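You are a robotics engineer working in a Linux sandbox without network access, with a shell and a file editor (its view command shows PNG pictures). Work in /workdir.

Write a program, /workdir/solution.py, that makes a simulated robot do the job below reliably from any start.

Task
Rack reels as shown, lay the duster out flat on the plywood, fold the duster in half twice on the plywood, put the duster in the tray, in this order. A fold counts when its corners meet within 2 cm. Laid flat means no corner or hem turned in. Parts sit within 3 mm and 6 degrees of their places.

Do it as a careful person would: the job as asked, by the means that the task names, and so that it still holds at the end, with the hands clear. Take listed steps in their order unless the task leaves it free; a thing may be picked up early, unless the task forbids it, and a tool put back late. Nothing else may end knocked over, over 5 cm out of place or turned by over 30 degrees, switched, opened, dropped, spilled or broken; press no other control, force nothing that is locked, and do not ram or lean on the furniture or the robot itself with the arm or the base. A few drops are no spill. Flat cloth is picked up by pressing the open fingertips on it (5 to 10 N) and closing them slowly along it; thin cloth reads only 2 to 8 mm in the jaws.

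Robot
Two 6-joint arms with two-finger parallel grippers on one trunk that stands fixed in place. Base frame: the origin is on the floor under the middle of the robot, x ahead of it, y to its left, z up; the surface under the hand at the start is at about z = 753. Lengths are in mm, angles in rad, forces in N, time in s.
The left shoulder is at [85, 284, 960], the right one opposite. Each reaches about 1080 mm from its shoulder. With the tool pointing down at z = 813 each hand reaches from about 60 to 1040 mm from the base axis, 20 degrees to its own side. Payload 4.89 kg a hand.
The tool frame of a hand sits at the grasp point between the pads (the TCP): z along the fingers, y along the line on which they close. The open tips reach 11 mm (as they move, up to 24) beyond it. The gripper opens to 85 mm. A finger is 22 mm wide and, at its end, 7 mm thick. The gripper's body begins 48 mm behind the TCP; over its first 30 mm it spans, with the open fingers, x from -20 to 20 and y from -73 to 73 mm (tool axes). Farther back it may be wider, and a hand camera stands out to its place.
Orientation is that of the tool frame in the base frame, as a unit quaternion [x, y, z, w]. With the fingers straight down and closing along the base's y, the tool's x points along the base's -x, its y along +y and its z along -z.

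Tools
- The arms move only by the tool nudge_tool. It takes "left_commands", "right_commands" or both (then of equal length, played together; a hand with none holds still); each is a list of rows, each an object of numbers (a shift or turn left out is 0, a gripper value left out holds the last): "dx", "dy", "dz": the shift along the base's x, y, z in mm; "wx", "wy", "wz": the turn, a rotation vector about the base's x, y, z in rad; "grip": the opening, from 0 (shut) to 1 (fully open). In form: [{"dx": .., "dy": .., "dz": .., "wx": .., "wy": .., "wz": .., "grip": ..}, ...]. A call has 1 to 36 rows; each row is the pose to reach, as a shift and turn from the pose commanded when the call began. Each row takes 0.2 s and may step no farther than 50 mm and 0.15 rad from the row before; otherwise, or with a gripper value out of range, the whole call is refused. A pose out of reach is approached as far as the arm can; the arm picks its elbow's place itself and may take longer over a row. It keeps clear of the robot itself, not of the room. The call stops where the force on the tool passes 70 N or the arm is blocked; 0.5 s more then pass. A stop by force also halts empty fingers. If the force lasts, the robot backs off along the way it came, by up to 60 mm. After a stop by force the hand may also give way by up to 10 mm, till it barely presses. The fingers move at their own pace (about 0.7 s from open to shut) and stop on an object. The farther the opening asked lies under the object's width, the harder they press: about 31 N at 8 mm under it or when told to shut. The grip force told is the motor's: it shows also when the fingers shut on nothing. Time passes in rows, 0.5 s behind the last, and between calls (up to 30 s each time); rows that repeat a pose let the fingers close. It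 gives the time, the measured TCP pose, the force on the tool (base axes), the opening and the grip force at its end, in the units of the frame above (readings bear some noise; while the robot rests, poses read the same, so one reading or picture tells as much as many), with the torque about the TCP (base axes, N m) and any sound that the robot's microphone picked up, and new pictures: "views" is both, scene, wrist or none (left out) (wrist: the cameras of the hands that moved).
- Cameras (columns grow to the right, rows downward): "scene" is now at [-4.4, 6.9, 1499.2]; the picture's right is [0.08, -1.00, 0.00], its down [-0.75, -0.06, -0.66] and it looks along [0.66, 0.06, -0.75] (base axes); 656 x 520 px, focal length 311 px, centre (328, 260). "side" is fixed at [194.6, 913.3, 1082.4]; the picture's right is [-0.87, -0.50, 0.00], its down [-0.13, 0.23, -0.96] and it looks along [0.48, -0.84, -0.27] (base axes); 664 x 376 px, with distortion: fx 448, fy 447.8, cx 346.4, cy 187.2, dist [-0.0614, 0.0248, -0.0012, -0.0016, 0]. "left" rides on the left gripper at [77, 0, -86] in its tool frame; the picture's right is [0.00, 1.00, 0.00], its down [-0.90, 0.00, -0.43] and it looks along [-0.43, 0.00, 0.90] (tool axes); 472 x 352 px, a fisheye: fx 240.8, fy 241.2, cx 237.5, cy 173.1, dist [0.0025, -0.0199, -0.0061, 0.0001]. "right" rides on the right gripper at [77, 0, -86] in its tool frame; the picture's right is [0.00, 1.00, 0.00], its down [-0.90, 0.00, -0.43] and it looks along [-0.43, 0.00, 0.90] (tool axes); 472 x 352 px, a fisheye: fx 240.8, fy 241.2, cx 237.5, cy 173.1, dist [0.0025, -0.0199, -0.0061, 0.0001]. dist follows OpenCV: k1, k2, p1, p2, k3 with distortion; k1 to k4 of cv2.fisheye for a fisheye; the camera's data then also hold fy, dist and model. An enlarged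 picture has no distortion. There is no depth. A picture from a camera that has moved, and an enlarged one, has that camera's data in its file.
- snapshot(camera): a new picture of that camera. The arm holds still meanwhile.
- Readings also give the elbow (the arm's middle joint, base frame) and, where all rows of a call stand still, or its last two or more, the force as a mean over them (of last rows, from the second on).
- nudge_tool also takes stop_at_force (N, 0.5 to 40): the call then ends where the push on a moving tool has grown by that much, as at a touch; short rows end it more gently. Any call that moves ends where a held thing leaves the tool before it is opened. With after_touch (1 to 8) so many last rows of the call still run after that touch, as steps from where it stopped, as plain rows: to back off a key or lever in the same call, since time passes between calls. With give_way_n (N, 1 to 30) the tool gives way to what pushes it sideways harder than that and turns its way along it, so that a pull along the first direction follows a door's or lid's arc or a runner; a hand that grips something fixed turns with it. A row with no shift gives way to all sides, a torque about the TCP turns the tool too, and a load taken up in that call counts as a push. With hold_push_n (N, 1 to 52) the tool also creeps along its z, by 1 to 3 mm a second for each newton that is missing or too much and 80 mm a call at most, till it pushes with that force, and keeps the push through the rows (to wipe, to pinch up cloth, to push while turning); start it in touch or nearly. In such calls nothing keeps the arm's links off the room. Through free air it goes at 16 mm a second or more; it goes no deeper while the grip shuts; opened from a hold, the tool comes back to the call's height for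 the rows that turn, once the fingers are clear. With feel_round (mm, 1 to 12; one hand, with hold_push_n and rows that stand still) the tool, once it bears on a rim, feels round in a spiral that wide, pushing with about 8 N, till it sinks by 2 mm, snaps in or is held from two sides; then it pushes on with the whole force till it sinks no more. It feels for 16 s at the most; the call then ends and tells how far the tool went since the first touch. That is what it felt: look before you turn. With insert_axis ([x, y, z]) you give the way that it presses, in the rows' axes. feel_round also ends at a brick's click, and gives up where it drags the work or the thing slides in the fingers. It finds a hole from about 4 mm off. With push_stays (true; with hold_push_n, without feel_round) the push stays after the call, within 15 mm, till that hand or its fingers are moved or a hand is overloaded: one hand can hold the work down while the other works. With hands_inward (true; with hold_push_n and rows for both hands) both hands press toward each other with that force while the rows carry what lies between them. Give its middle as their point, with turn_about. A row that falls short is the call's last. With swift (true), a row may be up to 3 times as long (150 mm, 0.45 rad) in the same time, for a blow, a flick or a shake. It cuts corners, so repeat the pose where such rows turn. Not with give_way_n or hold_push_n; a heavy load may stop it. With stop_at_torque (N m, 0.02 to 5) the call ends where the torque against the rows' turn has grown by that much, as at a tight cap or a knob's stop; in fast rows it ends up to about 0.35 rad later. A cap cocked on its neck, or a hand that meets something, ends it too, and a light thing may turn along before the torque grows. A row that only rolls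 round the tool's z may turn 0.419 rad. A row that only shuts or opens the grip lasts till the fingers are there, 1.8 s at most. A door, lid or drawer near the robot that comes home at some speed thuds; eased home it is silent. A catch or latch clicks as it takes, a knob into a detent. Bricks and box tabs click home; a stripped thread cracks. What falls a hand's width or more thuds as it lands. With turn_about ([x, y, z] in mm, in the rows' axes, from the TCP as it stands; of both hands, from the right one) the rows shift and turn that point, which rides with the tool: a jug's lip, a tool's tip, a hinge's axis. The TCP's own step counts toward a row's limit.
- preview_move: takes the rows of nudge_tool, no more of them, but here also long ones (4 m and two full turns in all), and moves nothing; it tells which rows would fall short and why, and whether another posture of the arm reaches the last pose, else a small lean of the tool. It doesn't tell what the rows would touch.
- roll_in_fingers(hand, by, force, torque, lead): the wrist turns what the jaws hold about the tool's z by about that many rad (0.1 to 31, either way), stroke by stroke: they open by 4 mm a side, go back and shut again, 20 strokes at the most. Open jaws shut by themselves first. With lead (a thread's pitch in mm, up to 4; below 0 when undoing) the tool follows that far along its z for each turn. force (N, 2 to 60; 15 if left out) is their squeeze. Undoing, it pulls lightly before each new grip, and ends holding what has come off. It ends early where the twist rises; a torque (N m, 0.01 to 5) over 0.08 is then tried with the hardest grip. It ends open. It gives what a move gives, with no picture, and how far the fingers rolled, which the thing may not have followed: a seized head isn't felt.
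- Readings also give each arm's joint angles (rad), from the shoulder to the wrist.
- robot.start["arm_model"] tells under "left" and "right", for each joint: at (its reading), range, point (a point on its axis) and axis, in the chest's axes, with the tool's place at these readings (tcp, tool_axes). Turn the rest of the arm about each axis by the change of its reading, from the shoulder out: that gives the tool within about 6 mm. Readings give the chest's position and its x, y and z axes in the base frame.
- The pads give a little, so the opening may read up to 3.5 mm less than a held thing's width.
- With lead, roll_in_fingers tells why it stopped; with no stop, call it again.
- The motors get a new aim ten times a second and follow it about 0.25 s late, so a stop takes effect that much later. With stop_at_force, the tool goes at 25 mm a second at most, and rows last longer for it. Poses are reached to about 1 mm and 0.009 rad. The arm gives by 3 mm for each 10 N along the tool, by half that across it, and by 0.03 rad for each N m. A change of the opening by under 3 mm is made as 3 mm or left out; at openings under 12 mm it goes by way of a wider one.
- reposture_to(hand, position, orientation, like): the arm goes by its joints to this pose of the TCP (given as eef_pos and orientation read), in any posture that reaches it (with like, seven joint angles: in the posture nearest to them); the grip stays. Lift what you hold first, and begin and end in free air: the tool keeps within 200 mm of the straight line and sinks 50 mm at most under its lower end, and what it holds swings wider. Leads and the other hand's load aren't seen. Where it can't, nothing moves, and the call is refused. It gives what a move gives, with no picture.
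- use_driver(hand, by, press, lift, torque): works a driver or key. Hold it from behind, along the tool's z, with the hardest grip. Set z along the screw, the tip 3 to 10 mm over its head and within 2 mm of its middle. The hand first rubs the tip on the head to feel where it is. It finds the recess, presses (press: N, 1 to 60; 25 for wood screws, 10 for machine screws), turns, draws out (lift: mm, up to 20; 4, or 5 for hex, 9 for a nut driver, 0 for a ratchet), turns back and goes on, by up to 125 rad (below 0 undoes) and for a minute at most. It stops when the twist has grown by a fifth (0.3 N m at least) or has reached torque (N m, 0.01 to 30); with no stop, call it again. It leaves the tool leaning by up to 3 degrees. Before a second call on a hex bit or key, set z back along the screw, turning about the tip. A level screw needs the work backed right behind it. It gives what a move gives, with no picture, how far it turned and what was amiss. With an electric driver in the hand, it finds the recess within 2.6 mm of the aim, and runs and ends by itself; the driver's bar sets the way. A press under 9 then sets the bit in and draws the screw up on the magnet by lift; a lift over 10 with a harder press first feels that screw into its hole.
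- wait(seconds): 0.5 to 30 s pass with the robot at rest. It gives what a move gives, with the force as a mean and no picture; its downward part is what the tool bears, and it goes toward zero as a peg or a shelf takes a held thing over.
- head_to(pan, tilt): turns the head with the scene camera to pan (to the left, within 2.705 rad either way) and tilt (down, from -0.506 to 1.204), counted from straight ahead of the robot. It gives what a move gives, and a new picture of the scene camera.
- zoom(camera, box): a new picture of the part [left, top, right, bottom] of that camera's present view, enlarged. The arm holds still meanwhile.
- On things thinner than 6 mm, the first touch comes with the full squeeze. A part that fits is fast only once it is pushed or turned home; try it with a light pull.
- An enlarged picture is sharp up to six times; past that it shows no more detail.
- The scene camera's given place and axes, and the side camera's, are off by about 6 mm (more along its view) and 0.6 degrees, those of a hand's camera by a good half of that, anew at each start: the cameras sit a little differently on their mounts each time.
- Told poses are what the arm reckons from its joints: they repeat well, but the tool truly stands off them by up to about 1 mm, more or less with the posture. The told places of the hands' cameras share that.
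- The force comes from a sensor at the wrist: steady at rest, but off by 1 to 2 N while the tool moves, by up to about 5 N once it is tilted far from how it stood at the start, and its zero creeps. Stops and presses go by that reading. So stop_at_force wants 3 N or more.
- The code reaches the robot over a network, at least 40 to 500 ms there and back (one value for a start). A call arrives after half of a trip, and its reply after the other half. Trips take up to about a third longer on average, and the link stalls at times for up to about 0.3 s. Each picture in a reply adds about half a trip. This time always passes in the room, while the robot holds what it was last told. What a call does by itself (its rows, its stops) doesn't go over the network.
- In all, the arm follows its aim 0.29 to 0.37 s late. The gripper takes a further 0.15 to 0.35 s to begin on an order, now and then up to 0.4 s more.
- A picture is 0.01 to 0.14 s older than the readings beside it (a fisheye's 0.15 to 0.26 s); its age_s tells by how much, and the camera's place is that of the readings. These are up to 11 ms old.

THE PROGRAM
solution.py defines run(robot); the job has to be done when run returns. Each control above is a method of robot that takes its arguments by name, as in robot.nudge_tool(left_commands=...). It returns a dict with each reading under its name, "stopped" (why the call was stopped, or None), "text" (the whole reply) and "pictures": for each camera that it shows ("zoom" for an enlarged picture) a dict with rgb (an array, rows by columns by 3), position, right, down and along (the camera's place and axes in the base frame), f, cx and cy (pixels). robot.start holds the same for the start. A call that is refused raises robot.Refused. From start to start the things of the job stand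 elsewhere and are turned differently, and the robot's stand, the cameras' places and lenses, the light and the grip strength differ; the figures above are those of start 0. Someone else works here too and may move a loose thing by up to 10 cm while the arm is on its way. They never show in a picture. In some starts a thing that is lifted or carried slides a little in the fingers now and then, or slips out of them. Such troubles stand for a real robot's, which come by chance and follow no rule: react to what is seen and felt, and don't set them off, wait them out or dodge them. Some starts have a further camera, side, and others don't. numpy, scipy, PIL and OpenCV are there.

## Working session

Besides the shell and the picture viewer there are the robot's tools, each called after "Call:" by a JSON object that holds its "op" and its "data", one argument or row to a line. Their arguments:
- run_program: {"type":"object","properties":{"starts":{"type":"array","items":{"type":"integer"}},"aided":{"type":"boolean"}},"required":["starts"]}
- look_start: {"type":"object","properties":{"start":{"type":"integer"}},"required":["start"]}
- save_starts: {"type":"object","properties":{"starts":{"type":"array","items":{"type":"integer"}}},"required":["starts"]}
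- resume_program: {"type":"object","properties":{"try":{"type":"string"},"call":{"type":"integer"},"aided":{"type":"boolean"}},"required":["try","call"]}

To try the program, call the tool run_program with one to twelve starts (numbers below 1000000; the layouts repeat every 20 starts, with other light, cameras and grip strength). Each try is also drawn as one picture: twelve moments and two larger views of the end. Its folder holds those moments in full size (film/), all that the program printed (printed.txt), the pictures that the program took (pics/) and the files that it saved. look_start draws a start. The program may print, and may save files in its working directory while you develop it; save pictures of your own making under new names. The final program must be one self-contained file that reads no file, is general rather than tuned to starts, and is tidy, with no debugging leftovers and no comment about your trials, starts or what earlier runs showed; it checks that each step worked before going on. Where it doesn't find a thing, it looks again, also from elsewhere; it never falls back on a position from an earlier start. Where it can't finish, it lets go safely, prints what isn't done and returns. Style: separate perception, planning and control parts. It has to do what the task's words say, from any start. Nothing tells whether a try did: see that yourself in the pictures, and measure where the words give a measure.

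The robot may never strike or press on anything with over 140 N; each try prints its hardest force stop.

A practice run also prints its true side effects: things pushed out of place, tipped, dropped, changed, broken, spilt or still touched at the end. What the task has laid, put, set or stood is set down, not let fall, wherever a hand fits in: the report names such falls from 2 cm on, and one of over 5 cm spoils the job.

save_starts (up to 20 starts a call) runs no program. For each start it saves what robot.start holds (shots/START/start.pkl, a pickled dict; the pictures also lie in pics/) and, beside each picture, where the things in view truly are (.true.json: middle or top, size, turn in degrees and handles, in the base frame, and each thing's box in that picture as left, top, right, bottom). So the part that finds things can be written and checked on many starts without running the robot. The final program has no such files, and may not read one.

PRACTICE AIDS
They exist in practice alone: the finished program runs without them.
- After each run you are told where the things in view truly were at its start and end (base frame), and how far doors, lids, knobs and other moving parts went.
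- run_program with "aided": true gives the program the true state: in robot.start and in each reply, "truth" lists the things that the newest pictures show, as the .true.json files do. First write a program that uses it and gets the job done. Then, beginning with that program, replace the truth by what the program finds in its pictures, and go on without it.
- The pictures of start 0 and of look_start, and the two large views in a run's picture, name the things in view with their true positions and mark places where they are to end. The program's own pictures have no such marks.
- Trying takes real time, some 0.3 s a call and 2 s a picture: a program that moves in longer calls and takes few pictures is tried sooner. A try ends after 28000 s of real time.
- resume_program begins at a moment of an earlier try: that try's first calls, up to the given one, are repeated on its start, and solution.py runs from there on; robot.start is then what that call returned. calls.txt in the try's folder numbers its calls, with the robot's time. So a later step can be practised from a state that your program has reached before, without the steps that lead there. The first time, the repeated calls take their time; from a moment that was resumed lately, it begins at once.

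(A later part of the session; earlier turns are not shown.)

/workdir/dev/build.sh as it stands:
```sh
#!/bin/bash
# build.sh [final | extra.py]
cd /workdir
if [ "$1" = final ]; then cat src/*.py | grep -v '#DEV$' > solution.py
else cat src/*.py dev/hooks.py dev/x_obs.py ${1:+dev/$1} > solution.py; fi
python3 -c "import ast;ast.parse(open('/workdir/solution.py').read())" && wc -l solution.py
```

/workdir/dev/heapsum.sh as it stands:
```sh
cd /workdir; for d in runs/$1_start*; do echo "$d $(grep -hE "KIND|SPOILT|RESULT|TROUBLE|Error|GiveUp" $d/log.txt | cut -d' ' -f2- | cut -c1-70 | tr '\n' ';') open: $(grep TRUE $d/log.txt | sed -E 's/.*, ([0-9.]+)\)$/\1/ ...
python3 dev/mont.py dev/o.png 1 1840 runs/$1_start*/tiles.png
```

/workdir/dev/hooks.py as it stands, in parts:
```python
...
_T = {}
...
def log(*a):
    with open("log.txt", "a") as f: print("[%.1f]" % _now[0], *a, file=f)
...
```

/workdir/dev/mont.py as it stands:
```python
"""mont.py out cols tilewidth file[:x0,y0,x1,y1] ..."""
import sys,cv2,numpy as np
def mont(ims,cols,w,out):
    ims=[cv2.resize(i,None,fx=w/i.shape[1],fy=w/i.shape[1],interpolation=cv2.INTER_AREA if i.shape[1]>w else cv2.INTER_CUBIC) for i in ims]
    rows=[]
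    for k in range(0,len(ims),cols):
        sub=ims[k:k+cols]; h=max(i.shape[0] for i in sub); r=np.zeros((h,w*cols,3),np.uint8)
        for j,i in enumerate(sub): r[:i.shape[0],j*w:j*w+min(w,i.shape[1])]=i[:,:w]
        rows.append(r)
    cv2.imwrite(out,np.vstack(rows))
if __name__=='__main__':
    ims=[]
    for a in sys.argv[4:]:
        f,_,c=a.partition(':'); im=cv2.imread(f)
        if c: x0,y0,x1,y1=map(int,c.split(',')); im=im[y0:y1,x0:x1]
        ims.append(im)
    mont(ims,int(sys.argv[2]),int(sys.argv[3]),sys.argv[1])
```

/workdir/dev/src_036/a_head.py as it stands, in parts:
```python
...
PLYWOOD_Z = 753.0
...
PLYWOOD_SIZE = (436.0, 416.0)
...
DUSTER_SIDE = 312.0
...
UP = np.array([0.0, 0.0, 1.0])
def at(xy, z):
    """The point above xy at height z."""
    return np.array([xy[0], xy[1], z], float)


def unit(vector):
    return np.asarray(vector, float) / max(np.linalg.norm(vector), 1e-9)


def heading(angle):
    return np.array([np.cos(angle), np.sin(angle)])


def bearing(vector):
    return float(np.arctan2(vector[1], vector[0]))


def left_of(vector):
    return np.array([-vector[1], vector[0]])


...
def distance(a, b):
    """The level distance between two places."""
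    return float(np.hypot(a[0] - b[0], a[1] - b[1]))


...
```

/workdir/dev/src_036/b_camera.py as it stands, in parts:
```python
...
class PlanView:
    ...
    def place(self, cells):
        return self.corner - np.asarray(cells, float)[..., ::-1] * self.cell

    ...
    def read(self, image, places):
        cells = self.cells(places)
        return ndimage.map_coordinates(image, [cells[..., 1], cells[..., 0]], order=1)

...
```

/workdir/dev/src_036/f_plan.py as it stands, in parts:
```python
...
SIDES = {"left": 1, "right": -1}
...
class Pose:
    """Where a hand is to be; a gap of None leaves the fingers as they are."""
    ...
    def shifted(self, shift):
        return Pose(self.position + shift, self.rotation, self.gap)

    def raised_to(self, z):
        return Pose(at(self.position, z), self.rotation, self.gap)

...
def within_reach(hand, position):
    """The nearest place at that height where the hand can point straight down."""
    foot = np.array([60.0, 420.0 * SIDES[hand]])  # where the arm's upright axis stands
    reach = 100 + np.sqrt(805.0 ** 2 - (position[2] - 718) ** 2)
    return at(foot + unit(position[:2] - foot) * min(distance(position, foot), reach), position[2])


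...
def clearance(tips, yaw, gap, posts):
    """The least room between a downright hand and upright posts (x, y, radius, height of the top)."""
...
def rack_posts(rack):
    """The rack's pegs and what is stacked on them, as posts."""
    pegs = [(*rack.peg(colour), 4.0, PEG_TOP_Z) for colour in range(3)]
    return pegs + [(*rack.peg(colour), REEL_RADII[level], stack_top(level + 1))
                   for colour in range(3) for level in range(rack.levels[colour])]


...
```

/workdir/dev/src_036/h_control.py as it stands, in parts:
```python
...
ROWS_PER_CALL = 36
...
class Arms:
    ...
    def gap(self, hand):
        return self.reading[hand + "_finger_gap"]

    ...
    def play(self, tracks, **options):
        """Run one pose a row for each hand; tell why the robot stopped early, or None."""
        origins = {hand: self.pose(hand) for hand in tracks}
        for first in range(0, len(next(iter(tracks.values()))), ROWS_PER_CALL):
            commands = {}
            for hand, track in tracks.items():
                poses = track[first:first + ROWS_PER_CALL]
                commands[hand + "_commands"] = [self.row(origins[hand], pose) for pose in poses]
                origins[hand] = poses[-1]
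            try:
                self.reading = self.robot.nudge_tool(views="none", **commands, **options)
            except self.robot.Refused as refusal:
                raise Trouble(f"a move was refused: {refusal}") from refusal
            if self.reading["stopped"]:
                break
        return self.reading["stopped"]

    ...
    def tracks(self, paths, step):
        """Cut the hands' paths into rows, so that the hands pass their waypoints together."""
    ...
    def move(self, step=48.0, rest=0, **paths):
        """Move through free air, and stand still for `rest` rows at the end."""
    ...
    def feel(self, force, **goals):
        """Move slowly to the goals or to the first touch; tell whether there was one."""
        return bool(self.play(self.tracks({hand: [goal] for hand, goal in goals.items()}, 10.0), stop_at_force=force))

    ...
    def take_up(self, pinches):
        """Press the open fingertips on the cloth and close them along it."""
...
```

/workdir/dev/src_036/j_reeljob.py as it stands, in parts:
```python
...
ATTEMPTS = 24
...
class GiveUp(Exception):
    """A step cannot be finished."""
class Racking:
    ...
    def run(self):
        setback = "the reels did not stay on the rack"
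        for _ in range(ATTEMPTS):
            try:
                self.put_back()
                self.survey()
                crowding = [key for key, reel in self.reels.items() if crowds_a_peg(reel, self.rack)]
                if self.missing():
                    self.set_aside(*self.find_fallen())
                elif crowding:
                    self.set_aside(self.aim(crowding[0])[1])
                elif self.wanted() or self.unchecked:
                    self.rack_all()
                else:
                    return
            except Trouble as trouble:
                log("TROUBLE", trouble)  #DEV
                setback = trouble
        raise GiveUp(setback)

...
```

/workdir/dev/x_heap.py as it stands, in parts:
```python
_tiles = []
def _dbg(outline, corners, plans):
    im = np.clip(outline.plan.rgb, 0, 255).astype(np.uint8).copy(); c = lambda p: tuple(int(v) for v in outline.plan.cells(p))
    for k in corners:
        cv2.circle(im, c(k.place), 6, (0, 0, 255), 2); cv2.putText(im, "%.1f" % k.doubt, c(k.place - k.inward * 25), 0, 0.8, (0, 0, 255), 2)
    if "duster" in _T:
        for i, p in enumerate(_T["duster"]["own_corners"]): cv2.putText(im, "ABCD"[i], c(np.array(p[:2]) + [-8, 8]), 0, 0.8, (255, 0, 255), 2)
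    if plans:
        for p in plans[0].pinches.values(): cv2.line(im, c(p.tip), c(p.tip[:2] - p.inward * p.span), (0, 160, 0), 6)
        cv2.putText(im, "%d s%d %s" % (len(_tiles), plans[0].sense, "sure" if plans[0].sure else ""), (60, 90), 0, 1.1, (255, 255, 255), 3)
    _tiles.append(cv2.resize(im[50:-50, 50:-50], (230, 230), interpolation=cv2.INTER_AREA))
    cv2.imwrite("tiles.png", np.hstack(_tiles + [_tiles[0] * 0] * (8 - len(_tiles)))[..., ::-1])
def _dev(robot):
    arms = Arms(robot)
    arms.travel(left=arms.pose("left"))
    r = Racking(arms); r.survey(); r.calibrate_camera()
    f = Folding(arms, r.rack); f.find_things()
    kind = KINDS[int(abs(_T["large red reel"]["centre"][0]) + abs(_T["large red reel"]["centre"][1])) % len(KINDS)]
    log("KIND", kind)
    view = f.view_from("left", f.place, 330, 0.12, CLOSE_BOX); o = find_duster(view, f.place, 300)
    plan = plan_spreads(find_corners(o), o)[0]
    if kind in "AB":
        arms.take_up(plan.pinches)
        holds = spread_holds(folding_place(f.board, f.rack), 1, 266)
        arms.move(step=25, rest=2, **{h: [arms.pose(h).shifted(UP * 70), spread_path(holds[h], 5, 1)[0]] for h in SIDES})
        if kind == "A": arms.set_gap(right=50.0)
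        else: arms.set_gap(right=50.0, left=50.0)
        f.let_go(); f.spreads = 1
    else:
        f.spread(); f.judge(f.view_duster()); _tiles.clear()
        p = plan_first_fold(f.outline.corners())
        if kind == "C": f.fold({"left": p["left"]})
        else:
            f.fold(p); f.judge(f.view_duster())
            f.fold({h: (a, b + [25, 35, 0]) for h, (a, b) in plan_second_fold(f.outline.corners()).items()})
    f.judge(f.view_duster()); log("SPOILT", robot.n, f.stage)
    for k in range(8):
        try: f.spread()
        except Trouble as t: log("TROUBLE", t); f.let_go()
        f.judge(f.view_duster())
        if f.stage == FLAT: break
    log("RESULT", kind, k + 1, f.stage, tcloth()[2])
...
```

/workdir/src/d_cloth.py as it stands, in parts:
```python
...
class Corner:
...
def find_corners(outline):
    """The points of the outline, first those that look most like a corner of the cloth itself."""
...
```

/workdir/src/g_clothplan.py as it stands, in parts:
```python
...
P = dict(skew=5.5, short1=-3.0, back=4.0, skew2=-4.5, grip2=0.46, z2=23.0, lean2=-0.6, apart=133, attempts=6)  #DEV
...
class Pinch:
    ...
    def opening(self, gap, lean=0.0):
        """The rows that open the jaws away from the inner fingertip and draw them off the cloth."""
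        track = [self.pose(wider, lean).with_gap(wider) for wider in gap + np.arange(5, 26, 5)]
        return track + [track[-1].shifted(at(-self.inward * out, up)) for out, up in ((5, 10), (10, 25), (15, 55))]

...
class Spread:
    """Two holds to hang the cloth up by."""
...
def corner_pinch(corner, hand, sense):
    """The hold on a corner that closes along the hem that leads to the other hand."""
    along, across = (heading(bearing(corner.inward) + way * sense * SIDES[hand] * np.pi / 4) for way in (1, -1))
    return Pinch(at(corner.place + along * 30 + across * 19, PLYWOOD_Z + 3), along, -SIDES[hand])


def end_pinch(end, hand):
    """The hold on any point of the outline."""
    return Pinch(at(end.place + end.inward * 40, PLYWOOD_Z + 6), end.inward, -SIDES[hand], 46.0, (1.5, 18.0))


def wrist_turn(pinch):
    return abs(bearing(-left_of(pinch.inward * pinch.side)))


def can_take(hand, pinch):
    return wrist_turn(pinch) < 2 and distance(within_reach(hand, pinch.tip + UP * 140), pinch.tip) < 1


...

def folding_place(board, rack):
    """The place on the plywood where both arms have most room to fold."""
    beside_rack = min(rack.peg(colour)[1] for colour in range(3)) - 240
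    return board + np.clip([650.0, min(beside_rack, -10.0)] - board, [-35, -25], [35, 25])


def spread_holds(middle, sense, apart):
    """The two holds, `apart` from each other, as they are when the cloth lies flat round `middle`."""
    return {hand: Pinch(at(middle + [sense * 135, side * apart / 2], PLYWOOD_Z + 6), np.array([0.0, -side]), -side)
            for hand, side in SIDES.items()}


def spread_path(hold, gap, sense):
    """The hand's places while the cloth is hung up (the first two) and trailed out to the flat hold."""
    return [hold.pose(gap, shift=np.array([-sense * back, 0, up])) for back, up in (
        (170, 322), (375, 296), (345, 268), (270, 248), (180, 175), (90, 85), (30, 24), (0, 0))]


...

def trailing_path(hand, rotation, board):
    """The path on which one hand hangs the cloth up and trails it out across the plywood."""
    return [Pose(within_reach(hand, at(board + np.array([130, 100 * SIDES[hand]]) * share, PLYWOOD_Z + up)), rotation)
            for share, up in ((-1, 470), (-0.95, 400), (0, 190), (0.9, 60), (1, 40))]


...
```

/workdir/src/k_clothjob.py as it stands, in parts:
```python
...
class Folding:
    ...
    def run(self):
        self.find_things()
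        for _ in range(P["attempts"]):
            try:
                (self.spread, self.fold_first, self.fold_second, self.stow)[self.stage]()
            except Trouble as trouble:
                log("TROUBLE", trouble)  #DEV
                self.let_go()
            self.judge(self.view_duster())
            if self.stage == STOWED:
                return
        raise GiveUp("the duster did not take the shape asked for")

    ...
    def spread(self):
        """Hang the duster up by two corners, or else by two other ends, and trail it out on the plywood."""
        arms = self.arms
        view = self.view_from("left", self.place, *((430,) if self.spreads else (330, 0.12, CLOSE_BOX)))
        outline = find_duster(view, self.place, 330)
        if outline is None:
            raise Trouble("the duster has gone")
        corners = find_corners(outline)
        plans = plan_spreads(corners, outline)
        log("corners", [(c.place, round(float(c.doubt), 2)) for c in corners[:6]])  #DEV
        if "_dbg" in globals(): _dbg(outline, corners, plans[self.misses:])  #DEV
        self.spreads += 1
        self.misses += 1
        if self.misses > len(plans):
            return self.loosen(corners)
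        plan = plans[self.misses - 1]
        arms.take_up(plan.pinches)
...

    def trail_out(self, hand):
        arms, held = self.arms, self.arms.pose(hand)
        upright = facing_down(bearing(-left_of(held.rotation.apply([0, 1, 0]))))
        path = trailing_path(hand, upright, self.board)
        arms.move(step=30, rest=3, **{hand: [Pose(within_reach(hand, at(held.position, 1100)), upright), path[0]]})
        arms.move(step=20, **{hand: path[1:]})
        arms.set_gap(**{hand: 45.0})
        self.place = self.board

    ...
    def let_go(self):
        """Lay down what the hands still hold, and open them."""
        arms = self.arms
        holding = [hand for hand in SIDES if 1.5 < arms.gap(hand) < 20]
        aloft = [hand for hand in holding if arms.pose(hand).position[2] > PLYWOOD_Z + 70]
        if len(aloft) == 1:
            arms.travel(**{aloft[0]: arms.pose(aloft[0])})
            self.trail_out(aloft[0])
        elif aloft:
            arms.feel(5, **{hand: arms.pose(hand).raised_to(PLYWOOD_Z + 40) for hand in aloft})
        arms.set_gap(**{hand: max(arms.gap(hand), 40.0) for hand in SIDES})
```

```bash
cd /workdir && ls shots | head -50 | tr '\n' ' '; ls shots/0 shots/0/pics; python3 - <<'E'
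import json,glob,numpy as np
np.set_printoptions(precision=0,suppress=True,linewidth=200)
for s in range(20):
    T={}
    for f in glob.glob(f'shots/{s}/pics/*.true.json'):
        d=json.load(open(f))
        for t in (d if isinstance(d,list) else d.get('things',d)):
            T[t['name']+('_top' if 'top' in t else '')]=t
    if s==0: print({k:v for k,v in T.items() if 'reel' not in k or 'rack' in k})
    b=np.array(T['plywood_top']['top'][:2])
    print(s,b,(np.array(T['duster']['own_corners'])[:,:2]-b).round().astype(int).tolist(), 'tray',np.array(T['tray']['centre'][:2])-b,T['tray']['yaw'],'rack',np.array(T['reel rack']['centre'][:2])-b,T['reel rack']['yaw'])
E
```

```text
0 1 10 11 12 13 14 15 16 17 18 19 2 3 4 5 6 7 8 9 shots/0:
pics
start.pkl

shots/0/pics:
000_left.json
000_left.png
000_left.true.json
000_right.json
000_right.png
000_right.true.json
000_scene.json
000_scene.png
000_scene.true.json
000_side.json
000_side.png
000_side.true.json
{'reel rack': {'name': 'reel rack', 'centre': [814.0, 392.0, 795.0], 'size': [230.0, 70.0, 90.0], 'yaw': 85.0, 'tilt': 0, 'foot_top_z': [750.0, 840.0], 'box': [195, 232, 304, 281]}, 'duster': {'name': 'duster', 'centre': [712.0, 77.0, 771.0], 'corners': [[818.0, -20.0, 758.0], [787.0, 176.0, 771.0], [689.0, 206.0, 757.0], [629.0, 36.0, 761.0]], 'top_z': 807.0, 'own_corners': [[668.0, 107.0, 756.0], [689.0, 0.0, 756.0], [818.0, -20.0, 758.0], [689.0, 206.0, 757.0]], 'lies_open': 0.36, 'box': [62, 163, 157, 249]}, 'plywood_top': {'name': 'plywood', 'top': [655.0, 40.0, 753.0], 'size': [416.0, 436.0], 'yaw': -90.0}, 'tray_top': {'name': 'tray', 'top': [578.0, -302.0, 754.0], 'size': [218.0, 218.0], 'yaw': -90.0}, 'tray': {'name': 'tray', 'centre': [578.0, -302.0, 765.0], 'size': [226.0, 226.0, 30.0], 'yaw': -90.0, 'tilt': 0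, 'foot_top_z': [750.0, 780.0], 'box': [-24, 102, 32, 199]}}
0 [655.  40.] [[13, 67], [34, -40], [163, -60], [34, 166]] tray [ -77. -342.] -90.0 rack [159. 352.] 85.0
1 [655.  40.] [[-29, -13], [-43, -120], [58, -181], [31, 80]] tray [ -89. -379.] -87.0 rack [162. 363.] -89.0
2 [705.  90.] [[-22, 3], [-43, -96], [74, -167], [39, 98]] tray [ -77. -342.] -90.0 rack [134. 352.] -86.0
3 [655.  40.] [[0, 17], [-20, -88], [78, -159], [73, 109]] tray [ -86. -383.] -88.0 rack [138. 366.] -85.0
4 [655.  90.] [[3, -19], [19, -120], [151, -143], [24, 90]] tray [ -89. -358.] -90.0 rack [100. 355.] -90.0
5 [605.  40.] [[12, 21], [-11, -84], [97, -156], [81, 107]] tray [ -83. -349.] -87.0 rack [148. 362.] -94.0
6 [ 655. -110.] [[48, 11], [48, -101], [153, -147], [108, 108]] tray [ -77. -342.] -90.0 rack [155. 304.] -98.0
7 [655. -60.] [[18, 95], [13, -17], [114, -67], [65, 189]] tray [ -92. -344.] -88.0 rack [ 88. 357.] 88.0
8 [555. -10.] [[-48, 34], [-29, -78], [101, -103], [16, 148]] tray [ -84. -374.] -89.0 rack [144. 355.] 69.0
9 [655. -60.] [[-82, 9], [-42, -101], [63, -129], [-56, 99]] tray [ -77. -342.] -90.0 rack [116. 330.] 99.0Traceback (most recent call last):
  File "<stdin>", line 11, in <module>
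KeyError: 'tray'
```

```bash
cd /workdir && python3 - <<'E'
import re
p='src/g_clothplan.py'; s=open(p).read()
a=s.index('def can_take('); b=s.index('def folding_place(')
s=s[:a]+'''def can_take(hand, pinch, board, rack):
    """Whether the hand reaches the hold, with its fingertips on the plywood and its body clear of the rack."""
    tips = np.array([pinch.tip[:2], pinch.tip[:2] - pinch.inward * pinch.span])
    room = clearance(at(tips.mean(axis=0), PLYWOOD_Z), hand_yaw(pinch), pinch.span, rack_posts(rack))
    return (abs(hand_yaw(pinch)) < 2 and distance(within_reach(hand, pinch.tip + UP * 140), pinch.tip) < 1
            and np.all(np.abs(tips - board) < PLYWOOD_SIZE[0] / 2) and room > 0)


def plan_spreads(outline, board, rack):
    """The ways to hang the cloth up by two points of its outline, best first."""
    spreads = []
    for pair in itertools.combinations(find_corners(outline), 2):
        right, left = sorted(pair, key=lambda corner: corner.place[1])
        chord, length = unit(left.place - right.place), distance(left.place, right.place)
        sense = np.sign((outline.middle - left.place) @ left_of(chord))
        pinches = {hand: corner_pinch(end, hand, sense) if end.doubt < 1.5 else end_pinch(end, hand)
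                   for hand, end in (("left", left), ("right", right))}
        if (distance(pinches["left"].tip, pinches["right"].tip) > 180 and chord[1] > 0.3
                and all(can_take(hand, pinch, board, rack) for hand, pinch in pinches.items())):
            sure = max(left.doubt, right.doubt) < 1.5 and length < DUSTER_SIDE + 20
            turn = max(abs(hand_yaw(pinch)) for pinch in pinches.values())
            cost = left.doubt + right.doubt + 0.2 * turn - 0.4 * sense + abs(length - 290) / 80
            spreads.append(Spread(pinches, sense, sure, cost))
    return sorted(spreads, key=lambda spread: (not spread.sure, spread.cost))


'''+s[b:]
s=s.replace('''def wrist_turn(pinch):
    return abs(bearing(-left_of(pinch.inward * pinch.side)))''','''def hand_yaw(pinch):
    return bearing(-left_of(pinch.inward * pinch.side))''')
a=s.index('def spread_path('); b=s.index('def trailing_path(')
s=s[:a]+'''def spread_path(hand, hold, gap, sense, nearest):
    """The hand's poses while the cloth is hung up (the first two) and trailed out to the flat hold.

    The hand comes no closer to the robot than x = `nearest`, and leans ahead where it has to reach far.
    """
    path = []
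    for back, up in ((170, 322), (375, 296), (345, 268), (270, 248), (180, 175), (90, 85), (30, 24), (0, 0)):
        pose = hold.pose(gap, shift=np.array([max(-sense * back, nearest - hold.tip[0]), 0, up]))
        lean = distance(pose.position, within_reach(hand, pose.position)) / 200
        path.append(Pose(pose.position, Rotation.from_rotvec([0, -lean, 0]) * pose.rotation))
    return path


def plan_loosening(outline, board, rack, count):
    """A hold for one hand on a cloth that two hands cannot take; each count gives another."""
    ends = find_corners(outline) + [Corner(outline.middle, heading(np.pi / 2), np.inf)]
    holds = [(hand, replace(end_pinch(end, hand), side=side)) for end in ends
             for hand in sorted(SIDES, key=lambda name: -SIDES[name] * end.place[1]) for side in (1, -1)]
    holds = [hold for hold in holds if can_take(*hold, board, rack) and abs(hand_yaw(hold[1])) <= np.pi / 2]
    return holds[count % len(holds)] if holds else None


'''+s[b:]
open(p,'w').write(s)

p='src/k_clothjob.py'; s=open(p).read()
a=s.index('        corners = find_corners(outline)\n'); b=s.index('    def trail_out(')
s=s[:a]+'''        plans = plan_spreads(outline, self.board, self.rack)
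        log("corners", [(c.place, round(float(c.doubt), 2)) for c in find_corners(outline)[:6]], [(p.sure, round(float(p.cost), 1), int(p.sense)) for p in plans[:4]])  #DEV
        if "_dbg" in globals(): _dbg(outline, find_corners(outline), plans[self.misses:])  #DEV
        self.spreads += 1
        self.misses += 1
        if self.misses > len(plans):
            return self.loosen(outline)
        plan = plans[self.misses - 1]
        arms.take_up(plan.pinches)
        self.misses = 0
        self.place = folding_place(self.board, self.rack)
        if plan.sense < 0:
            self.place[0] = self.board[0] - 50
        lifted = {hand: [arms.pose(hand).shifted(UP * 70)] if plan.sure else [] for hand in SIDES}
        holds, paths = self.plan_trailing(plan, 266.0 if plan.sure else self.stretch(plan))
        arms.move(step=25, rest=3, **{hand: lifted[hand] + paths[hand][:2] for hand in SIDES})
        log("hanging", arms.gap("left"), arms.gap("right"), arms.reading["left_force"], arms.reading["right_force"], holds["left"].tip - holds["right"].tip)  #DEV
        arms.move(step=20, **{hand: paths[hand][2:] for hand in SIDES})
        arms.play({hand: hold.opening(arms.gap(hand)) for hand, hold in holds.items()})

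    def plan_trailing(self, plan, apart):
        """The holds and the paths that lay the duster down; one that may slip is kept over the plywood."""
        holds = spread_holds(self.place, plan.sense, apart)
        nearest = 0.0 if plan.sure else self.board[0] - 185
        return holds, {hand: spread_path(hand, hold, self.arms.gap(hand), plan.sense, nearest)
                       for hand, hold in holds.items()}

    def stretch(self, plan):
        """Hang the duster up and draw the hands apart until it is taut; tell how far apart they are to stay."""
        arms = self.arms
        slack = min(distance(*(pinch.tip for pinch in plan.pinches.values())) - 5, 300)
        arms.move(step=25, rest=2, **{hand: [arms.pose(hand).shifted(UP * 70), path[0]]
                                      for hand, path in self.plan_trailing(plan, slack)[1].items()})
        arms.feel(3, **{hand: path[0] for hand, path in self.plan_trailing(plan, 340)[1].items()})
        return max(distance(arms.pose("left").position, arms.pose("right").position) - 25, slack)

    def loosen(self, outline):
        """Hang the duster up by one end and trail it out, so that other corners come free."""
        plan = plan_loosening(outline, self.board, self.rack, self.spreads)
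        if plan is None:
            raise GiveUp("the duster is out of reach")
        hand, pinch = plan
        self.misses = 0
        self.arms.take_up({hand: pinch})
        self.trail_out(hand)

'''+s[b:]
s=s.replace('''            arms.feel(5, **{hand: arms.pose(hand).raised_to(PLYWOOD_Z + 40) for hand in aloft})
''','''            shift = at(self.board - np.mean([arms.pose(hand).position[:2] for hand in aloft], axis=0), 0)
            arms.feel(8, **{hand: arms.pose(hand).shifted(shift).raised_to(PLYWOOD_Z + 40) for hand in aloft})
''')
open(p,'w').write(s)

p='src/h_control.py'; s=open(p).read()
s=s.replace('''        origins = {hand: self.pose(hand) for hand in tracks}
        for first in range(0, len(next(iter(tracks.values()))), ROWS_PER_CALL):
            commands = {}
            for hand, track in tracks.items():
                poses = track[first:first + ROWS_PER_CALL]
''','''        origins = {hand: self.pose(hand) for hand in tracks}
        count = max(map(len, tracks.values()))
        for first in range(0, count, ROWS_PER_CALL):
            commands = {}
            for hand, track in tracks.items():
                poses = (track + track[-1:] * (count - len(track)))[first:first + ROWS_PER_CALL]
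''')
open(p,'w').write(s)

p='dev/x_heap.py'; s=open(p).read()
s=s.replace('plan = plan_spreads(find_corners(o), o)[0]','plan = plan_spreads(o, f.board, f.rack)[0]; log("FIRST", plan.sure, plan.sense, plan.cost)')
s=s.replace('spread_path(holds[h], 5, 1)[0]','spread_path(h, holds[h], 5, 1, 0)[0]')
open(p,'w').write(s)
E
dev/build.sh x_heap.py
```

```text
1602 solution.py
```

Call:
{"op": "run_program", "data": {
  "starts": [1,2,5,15,4,8],
  "aided": true
}}

```text
start 1: the program ran to its end; ended at 172 s after 59 calls; force stops 0; side effects: none; picture: runs/038_start1/film.png
truly, at the start (base frame, mm): reel rack middle [817.0, 403.0, 795.0], turned -89.0 degrees; large red reel middle [711.0, 413.0, 762.0], turned -96.0 degrees; large green reel middle [688.0, 304.0, 762.0], turned -95.0 degrees; large blue reel middle [711.0, 508.0, 762.0], turned 17.0 degrees; medium red reel middle [590.0, 290.0, 762.0], turned 56.0 degrees; medium green reel middle [637.0, 400.0, 762.0], turned -84.0 degrees; medium blue reel middle [518.0, 312.0, 762.0], turned -92.0 degrees; small red reel middle [567.0, 420.0, 762.0], turned -157.0 degrees; small green reel middle [568.0, 528.0, 762.0], turned 112.0 degrees; small blue reel middle [462.0, 388.0, 762.0], turned -178.0 degrees; duster middle [661.0, -16.0, 770.0], its own corners [[626.0, 27.0, 756.0], [612.0, -80.0, 756.0], [713.0, -141.0, 757.0], [686.0, 120.0, 757.0]], 37% lying open; plywood top [655.0, 40.0, 753.0], turned -90.0 degrees; tray top [566.0, -339.0, 754.0], turned -87.0 degrees; tray middle [566.0, -339.0, 765.0], turned -87.0 degrees; shard middle [808.0, -326.0, 757.0], turned 147.0 degrees; shard middle [783.0, -366.0, 754.0], turned 168.0 degrees
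truly, at the end (base frame, mm): reel rack middle [817.0, 403.0, 795.0], turned -89.0 degrees; large red reel middle [711.0, 413.0, 762.0], turned -96.0 degrees; large green reel middle [688.0, 304.0, 762.0], turned -95.0 degrees; large blue reel middle [711.0, 508.0, 762.0], turned 17.0 degrees; medium red reel middle [590.0, 290.0, 762.0], turned 56.0 degrees; medium green reel middle [637.0, 400.0, 762.0], turned -84.0 degrees; medium blue reel middle [518.0, 312.0, 762.0], turned -92.0 degrees; small red reel middle [567.0, 420.0, 762.0], turned -157.0 degrees; small green reel middle [568.0, 528.0, 762.0], turned 112.0 degrees; small blue reel middle [462.0, 388.0, 762.0], turned -178.0 degrees; duster middle [650.0, 11.0, 756.0], its own corners [[502.0, -152.0, 756.0], [807.0, -138.0, 756.0], [805.0, 164.0, 756.0], [488.0, 166.0, 756.0]], 98% lying open; plywood top [655.0, 40.0, 753.0], turned -90.0 degrees; tray top [566.0, -339.0, 754.0], turned -87.0 degrees; tray middle [566.0, -339.0, 765.0], turned -87.0 degrees; plug middle [716.0, -445.0, 768.0], turned 67.0 degrees; relay middle [736.0, -564.0, 767.0], turned 0.0 degrees

start 2: the program ran to its end; ended at 174 s after 60 calls; force stops 0; side effects: none; picture: runs/038_start2/film.png
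truly, at the start (base frame, mm): reel rack middle [839.0, 442.0, 795.0], turned -86.0 degrees; large red reel middle [729.0, 441.0, 762.0], turned -90.0 degrees; large green reel middle [710.0, 355.0, 762.0], turned -88.0 degrees; large blue reel middle [729.0, 540.0, 762.0], turned -77.0 degrees; medium red reel middle [555.0, 321.0, 764.0], turned 141.0 degrees; medium green reel middle [610.0, 566.0, 762.0], turned -7.0 degrees; medium blue reel middle [619.0, 463.0, 762.0], turned -75.0 degrees; small red reel middle [537.0, 562.0, 762.0], turned -83.0 degrees; small green reel middle [538.0, 485.0, 762.0], turned 32.0 degrees; small blue reel middle [529.0, 390.0, 762.0], turned -67.0 degrees; duster middle [719.0, 56.0, 771.0], its own corners [[683.0, 93.0, 756.0], [662.0, -6.0, 756.0], [779.0, -77.0, 757.0], [744.0, 188.0, 757.0]], 37% lying open; plywood top [705.0, 90.0, 753.0], turned -90.0 degrees; tray top [628.0, -252.0, 754.0], turned -90.0 degrees; tray middle [628.0, -252.0, 765.0], turned -90.0 degrees
truly, at the end (base frame, mm): reel rack middle [839.0, 442.0, 795.0], turned -86.0 degrees; large red reel middle [729.0, 441.0, 762.0], turned -90.0 degrees; large green reel middle [710.0, 355.0, 762.0], turned -88.0 degrees; large blue reel middle [729.0, 540.0, 762.0], turned -77.0 degrees; medium red reel middle [555.0, 321.0, 764.0], turned 141.0 degrees; medium green reel middle [610.0, 566.0, 762.0], turned -7.0 degrees; medium blue reel middle [619.0, 463.0, 762.0], turned -75.0 degrees; small red reel middle [537.0, 562.0, 762.0], turned -83.0 degrees; small green reel middle [538.0, 485.0, 762.0], turned 32.0 degrees; small blue reel middle [529.0, 390.0, 762.0], turned -67.0 degrees; duster middle [662.0, 65.0, 756.0], its own corners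 [[508.0, -95.0, 760.0], [822.0, -93.0, 757.0], [820.0, 222.0, 756.0], [505.0, 224.0, 756.0]], 100% lying open; plywood top [705.0, 90.0, 753.0], turned -90.0 degrees; tray top [628.0, -252.0, 754.0], turned -90.0 degrees; tray middle [628.0, -252.0, 765.0], turned -90.0 degrees

start 5: the program ran to its end; ended at 231 s after 85 calls; force stops 0; side effects: none; picture: runs/038_start5/film.png
truly, at the start (base frame, mm): reel rack middle [753.0, 402.0, 795.0], turned -94.0 degrees; large red reel middle [641.0, 426.0, 762.0], turned -72.0 degrees; large green reel middle [620.0, 327.0, 762.0], turned -79.0 degrees; large blue reel middle [634.0, 522.0, 762.0], turned 55.0 degrees; medium red reel middle [510.0, 314.0, 762.0], turned -3.0 degrees; medium green reel middle [451.0, 465.0, 762.0], turned -84.0 degrees; medium blue reel middle [433.0, 535.0, 762.0], turned 21.0 degrees; small red reel middle [530.0, 420.0, 762.0], turned -31.0 degrees; small green reel middle [530.0, 482.0, 762.0], turned 163.0 degrees; small blue reel middle [440.0, 363.0, 762.0], turned -61.0 degrees; duster middle [650.0, 16.0, 770.0], its own corners [[617.0, 61.0, 756.0], [594.0, -44.0, 756.0], [702.0, -116.0, 757.0], [686.0, 147.0, 758.0]], 38% lying open; plywood top [605.0, 40.0, 753.0], turned -90.0 degrees; tray top [522.0, -309.0, 754.0], turned -87.0 degrees; tray middle [522.0, -309.0, 765.0], turned -87.0 degrees
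truly, at the end (base frame, mm): reel rack middle [753.0, 402.0, 795.0], turned -94.0 degrees; large red reel middle [641.0, 426.0, 762.0], turned -72.0 degrees; large green reel middle [620.0, 327.0, 762.0], turned -79.0 degrees; large blue reel middle [634.0, 522.0, 762.0], turned 55.0 degrees; medium red reel middle [510.0, 314.0, 762.0], turned -3.0 degrees; medium green reel middle [451.0, 465.0, 762.0], turned -84.0 degrees; medium blue reel middle [433.0, 535.0, 762.0], turned 21.0 degrees; small red reel middle [530.0, 420.0, 762.0], turned -31.0 degrees; small green reel middle [530.0, 482.0, 762.0], turned 163.0 degrees; small blue reel middle [440.0, 363.0, 762.0], turned -61.0 degrees; duster middle [636.0, 16.0, 756.0], its own corners [[797.0, 171.0, 756.0], [794.0, -143.0, 756.0], [479.0, -141.0, 756.0], [484.0, 177.0, 756.0]], 100% lying open; plywood top [605.0, 40.0, 753.0], turned -90.0 degrees; tray top [522.0, -309.0, 754.0], turned -87.0 degrees; tray middle [522.0, -309.0, 765.0], turned -87.0 degrees; plug middle [666.0, -445.0, 768.0], turned 67.0 degrees; wire coil middle [728.0, -448.0, 800.0], turned -83.0 degrees

start 15: the program ran to its end; ended at 196 s after 70 calls; force stops 0; side effects: none; picture: runs/038_start15/film.png
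truly, at the start (base frame, mm): reel rack middle [863.0, 323.0, 795.0], turned 85.0 degrees; large red reel middle [685.0, 343.0, 762.0], turned -86.0 degrees; large green reel middle [757.0, 299.0, 762.0], turned -92.0 degrees; large blue reel middle [763.0, 394.0, 762.0], turned -98.0 degrees; medium red reel middle [589.0, 258.0, 762.0], turned -91.0 degrees; medium green reel middle [615.0, 425.0, 762.0], turned -97.0 degrees; medium blue reel middle [733.0, 484.0, 762.0], turned 30.0 degrees; small red reel middle [526.0, 468.0, 762.0], turned -5.0 degrees; small green reel middle [571.0, 358.0, 762.0], turned -5.0 degrees; small blue reel middle [517.0, 257.0, 762.0], turned -120.0 degrees; duster middle [696.0, 4.0, 773.0], its own corners [[638.0, 37.0, 756.0], [669.0, -71.0, 756.0], [788.0, -90.0, 756.0], [646.0, 118.0, 756.0]], 33% lying open; plywood top [705.0, -10.0, 753.0], turned -90.0 degrees; tray top [611.0, -356.0, 754.0], turned -89.0 degrees; tray middle [611.0, -356.0, 765.0], turned -89.0 degrees
truly, at the end (base frame, mm): reel rack middle [863.0, 323.0, 795.0], turned 85.0 degrees; large red reel middle [685.0, 343.0, 762.0], turned -86.0 degrees; large green reel middle [757.0, 299.0, 762.0], turned -92.0 degrees; large blue reel middle [763.0, 394.0, 762.0], turned -98.0 degrees; medium red reel middle [589.0, 258.0, 762.0], turned -91.0 degrees; medium green reel middle [615.0, 425.0, 762.0], turned -97.0 degrees; medium blue reel middle [733.0, 484.0, 762.0], turned 30.0 degrees; small red reel middle [526.0, 468.0, 762.0], turned -5.0 degrees; small green reel middle [571.0, 358.0, 762.0], turned -5.0 degrees; small blue reel middle [517.0, 257.0, 762.0], turned -120.0 degrees; duster middle [665.0, -11.0, 756.0], its own corners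 [[510.0, -169.0, 757.0], [822.0, -169.0, 763.0], [824.0, 144.0, 760.0], [509.0, 148.0, 756.0]], 99% lying open; plywood top [705.0, -10.0, 753.0], turned -90.0 degrees; tray top [611.0, -356.0, 754.0], turned -89.0 degrees; tray middle [611.0, -356.0, 765.0], turned -89.0 degrees; plug middle [766.0, -495.0, 768.0], turned 67.0 degrees

start 4: the program ran to its end; ended at 190 s after 62 calls; force stops 0; side effects: none; picture: runs/038_start4/film.png
truly, at the start (base frame, mm): reel rack middle [755.0, 445.0, 795.0], turned -90.0 degrees; large red reel middle [606.0, 436.0, 762.0], turned 66.0 degrees; large green reel middle [855.0, 474.0, 762.0], turned -68.0 degrees; large blue reel middle [650.0, 568.0, 762.0], turned -104.0 degrees; medium red reel middle [604.0, 357.0, 762.0], turned -105.0 degrees; medium green reel middle [569.0, 532.0, 762.0], turned -92.0 degrees; medium blue reel middle [501.0, 456.0, 762.0], turned -111.0 degrees; small red reel middle [576.0, 594.0, 762.0], turned -161.0 degrees; small green reel middle [491.0, 350.0, 762.0], turned -130.0 degrees; small blue reel middle [513.0, 576.0, 762.0], turned 89.0 degrees; duster middle [703.0, 48.0, 771.0], its own corners [[658.0, 71.0, 756.0], [674.0, -30.0, 756.0], [806.0, -53.0, 756.0], [679.0, 180.0, 757.0]], 37% lying open; plywood top [655.0, 90.0, 753.0], turned -90.0 degrees; tray top [566.0, -268.0, 754.0], turned -90.0 degrees; tray middle [566.0, -268.0, 765.0], turned -90.0 degrees
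truly, at the end (base frame, mm): reel rack middle [755.0, 445.0, 795.0], turned -90.0 degrees; large red reel middle [606.0, 436.0, 762.0], turned 66.0 degrees; large green reel middle [855.0, 474.0, 762.0], turned -68.0 degrees; large blue reel middle [650.0, 568.0, 762.0], turned -104.0 degrees; medium red reel middle [604.0, 357.0, 762.0], turned -105.0 degrees; medium green reel middle [569.0, 532.0, 762.0], turned -92.0 degrees; medium blue reel middle [501.0, 456.0, 762.0], turned -111.0 degrees; small red reel middle [576.0, 594.0, 762.0], turned -161.0 degrees; small green reel middle [491.0, 350.0, 762.0], turned -130.0 degrees; small blue reel middle [513.0, 576.0, 762.0], turned 89.0 degrees; duster middle [644.0, 65.0, 756.0], its own corners [[491.0, -95.0, 761.0], [805.0, -93.0, 756.0], [802.0, 220.0, 756.0], [487.0, 224.0, 758.0]], 99% lying open; plywood top [655.0, 90.0, 753.0], turned -90.0 degrees; tray top [566.0, -268.0, 754.0], turned -90.0 degrees; tray middle [566.0, -268.0, 765.0], turned -90.0 degrees; plug middle [716.0, -395.0, 768.0], turned 67.0 degrees; relay middle [736.0, -514.0, 767.0], turned 0.0 degrees

start 8: the program ran to its end; ended at 237 s after 86 calls; force stops 0; side effects: none; picture: runs/038_start8/film.png
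truly, at the start (base frame, mm): reel rack middle [699.0, 345.0, 795.0], turned 69.0 degrees; large red reel middle [485.0, 346.0, 762.0], turned 70.0 degrees; large green reel middle [544.0, 249.0, 762.0], turned -93.0 degrees; large blue reel middle [568.0, 444.0, 762.0], turned -81.0 degrees; medium red reel middle [472.0, 254.0, 762.0], turned -87.0 degrees; medium green reel middle [472.0, 451.0, 762.0], turned -14.0 degrees; medium blue reel middle [360.0, 450.0, 762.0], turned -10.0 degrees; small red reel middle [375.0, 268.0, 762.0], turned -126.0 degrees; small green reel middle [412.0, 345.0, 762.0], turned -106.0 degrees; small blue reel middle [353.0, 378.0, 762.0], turned -166.0 degrees; duster middle [558.0, -7.0, 771.0], its own corners [[507.0, 24.0, 756.0], [526.0, -88.0, 761.0], [656.0, -113.0, 757.0], [571.0, 138.0, 757.0]], 38% lying open; plywood top [555.0, -10.0, 753.0], turned -90.0 degrees; tray top [471.0, -384.0, 754.0], turned -89.0 degrees; tray middle [471.0, -384.0, 765.0], turned -89.0 degrees
truly, at the end (base frame, mm): reel rack middle [699.0, 345.0, 795.0], turned 69.0 degrees; large red reel middle [485.0, 346.0, 762.0], turned 70.0 degrees; large green reel middle [544.0, 249.0, 762.0], turned -93.0 degrees; large blue reel middle [568.0, 444.0, 762.0], turned -81.0 degrees; medium red reel middle [472.0, 254.0, 762.0], turned -87.0 degrees; medium green reel middle [472.0, 451.0, 762.0], turned -14.0 degrees; medium blue reel middle [360.0, 450.0, 762.0], turned -10.0 degrees; small red reel middle [375.0, 268.0, 762.0], turned -126.0 degrees; small green reel middle [412.0, 345.0, 762.0], turned -106.0 degrees; small blue reel middle [353.0, 378.0, 762.0], turned -166.0 degrees; duster middle [585.0, -9.0, 756.0], its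 own corners [[746.0, 145.0, 756.0], [743.0, -170.0, 756.0], [427.0, -167.0, 756.0], [430.0, 151.0, 756.0]], 100% lying open; plywood top [555.0, -10.0, 753.0], turned -90.0 degrees; tray top [471.0, -384.0, 754.0], turned -89.0 degrees; tray middle [471.0, -384.0, 765.0], turned -89.0 degrees; plug middle [616.0, -495.0, 768.0], turned 67.0 degrees; wire coil middle [678.0, -498.0, 800.0], turned -83.0 degrees
```

```bash
cd /workdir && bash dev/heapsum.sh 038; grep -h FIRST runs/038*/log.txt; cp -r src dev/src_038
```

```text
runs/038_start1 KIND A;SPOILT 30 0;RESULT A 2 1 0.98; open: 0.37 0.61 0.84 0.98 
runs/038_start15 KIND A;SPOILT 31 0;RESULT A 3 1 0.99; open: 0.33 0.43 0.84 1.0 0.99 
runs/038_start2 KIND C;SPOILT 37 0;RESULT C 2 1 1.0; open: 0.37 1.0 0.61 0.58 1.0 
runs/038_start4 KIND C;SPOILT 37 0;RESULT C 2 1 0.99; open: 0.37 1.0 0.62 0.59 0.99 
runs/038_start5 KIND D;SPOILT 46 3;RESULT D 3 1 1.0; open: 0.38 1.0 0.52 0.3 0.34 0.52 1.0 
runs/038_start8 KIND D;SPOILT 48 3;RESULT D 3 1 1.0; open: 0.38 1.0 0.51 0.29 0.45 0.99 1.0 
[46.1] FIRST True 1.0 1.1530508259732537
[46.5] FIRST True 1.0 1.320788029737027
[48.2] FIRST True 1.0 0.7783512480707677
[53.1] FIRST True 1.0 0.7886807899314866
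[45.3] FIRST True 1.0 0.7555312837421799
[47.4] FIRST True 1.0 0.892540215957467
```

View /workdir/dev/o.png

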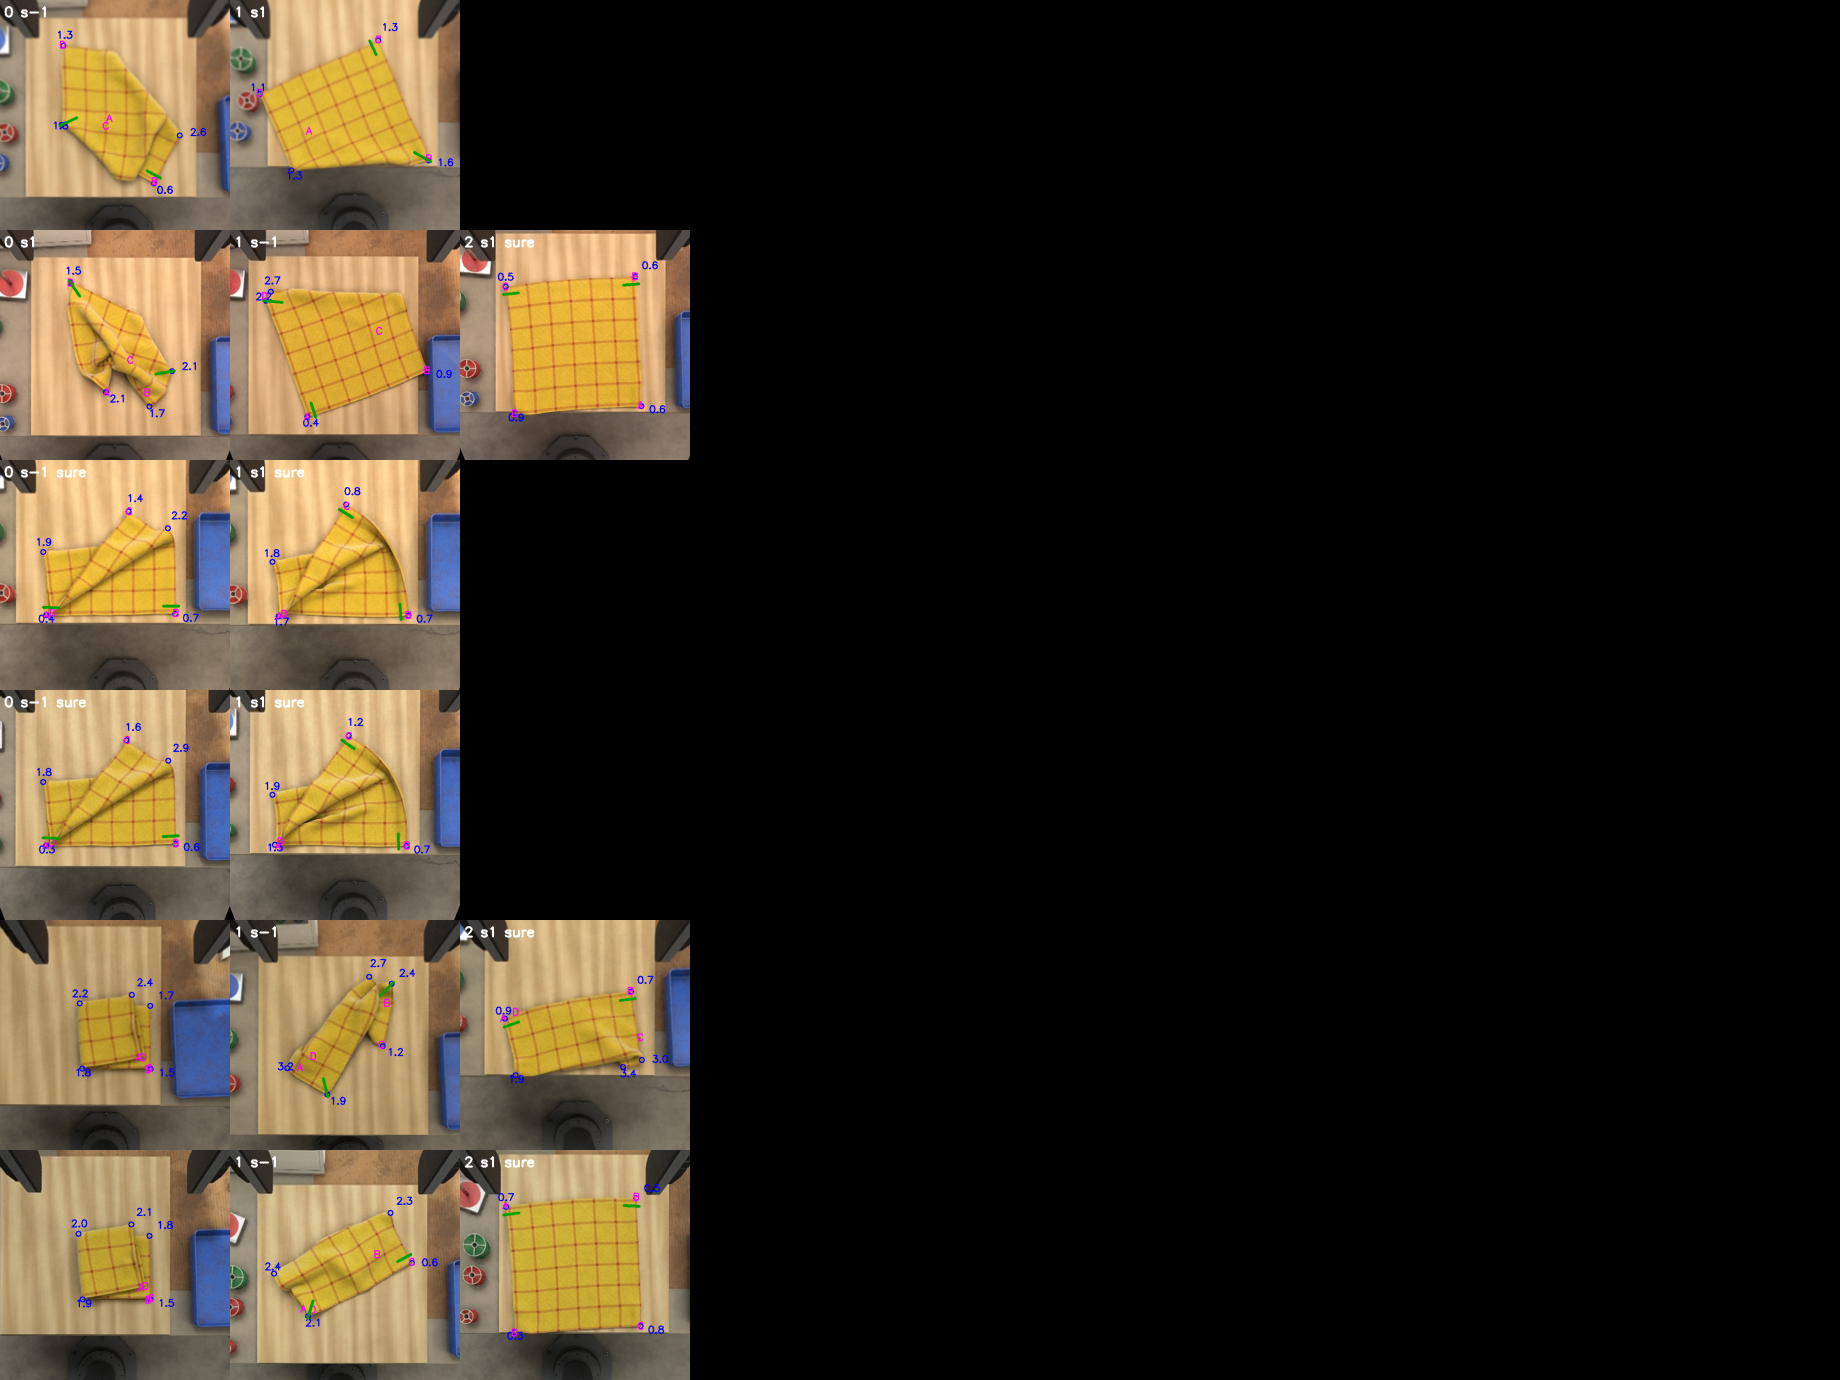

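```bash
cd /workdir && python3 - <<'E'
p='src/g_clothplan.py'; s=open(p).read()
s=s.replace('''def spread_path(hand, hold, gap, sense, nearest):
    """The hand's poses while the cloth is hung up (the first two) and trailed out to the flat hold.

    The hand comes no closer to the robot than x = `nearest`, and leans ahead where it has to reach far.
    """''','''def spread_path(hand, hold, gap, sense, limits):
    """The hand's poses while the cloth is hung up (the first two) and trailed out to the flat hold.

    The hand keeps between the `limits` along x, and leans ahead where it has to reach far.
    """''')
s=s.replace('''        pose = hold.pose(gap, shift=np.array([max(-sense * back, nearest - hold.tip[0]), 0, up]))
''','''        pose = hold.pose(gap, shift=np.array([np.clip(hold.tip[0] - sense * back, *limits) - hold.tip[0], 0, up]))
''')
open(p,'w').write(s)
p='src/k_clothjob.py'; s=open(p).read()
s=s.replace('''            self.place[0] = self.board[0] - 50
''','''            self.place[0] = self.board[0] - (50 if plan.sure else 15)
''')
s=s.replace('''        nearest = 0.0 if plan.sure else self.board[0] - 185
        return holds, {hand: spread_path(hand, hold, self.arms.gap(hand), plan.sense, nearest)''','''        limits = (0, np.inf) if plan.sure else (self.board[0] - 185, self.board[0] + 185)
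        return holds, {hand: spread_path(hand, hold, self.arms.gap(hand), plan.sense, limits)''')
s=s.replace('range(P["attempts"])','range(ATTEMPTS)')
open(p,'w').write(s)
p='dev/x_heap.py'; s=open(p).read()
s=s.replace('5, 1, 0)[0]','5, 1, (0, 2000))[0]')
a=s.index('    for k in range(8):'); b=s.index('KINDS = ')
s=s[:a]+'''    f.find_things = lambda: None
    try: f.run()
    except (GiveUp, Trouble) as t: log("GiveUp", t)
    C = np.array(_T["duster"]["own_corners"])
    log("RESULT", kind, f.spreads, f.stage, "max %.0f" % max(distance(a, b) for a in C for b in C))
'''+s[b:]
s=s.replace('np.hstack(_tiles + [_tiles[0] * 0] * (8 - len(_tiles)))','np.hstack((_tiles + [_tiles[0] * 0] * 8)[:8])')
open(p,'w').write(s)
E
dev/build.sh x_heap.py
```

```text
1601 solution.py
```

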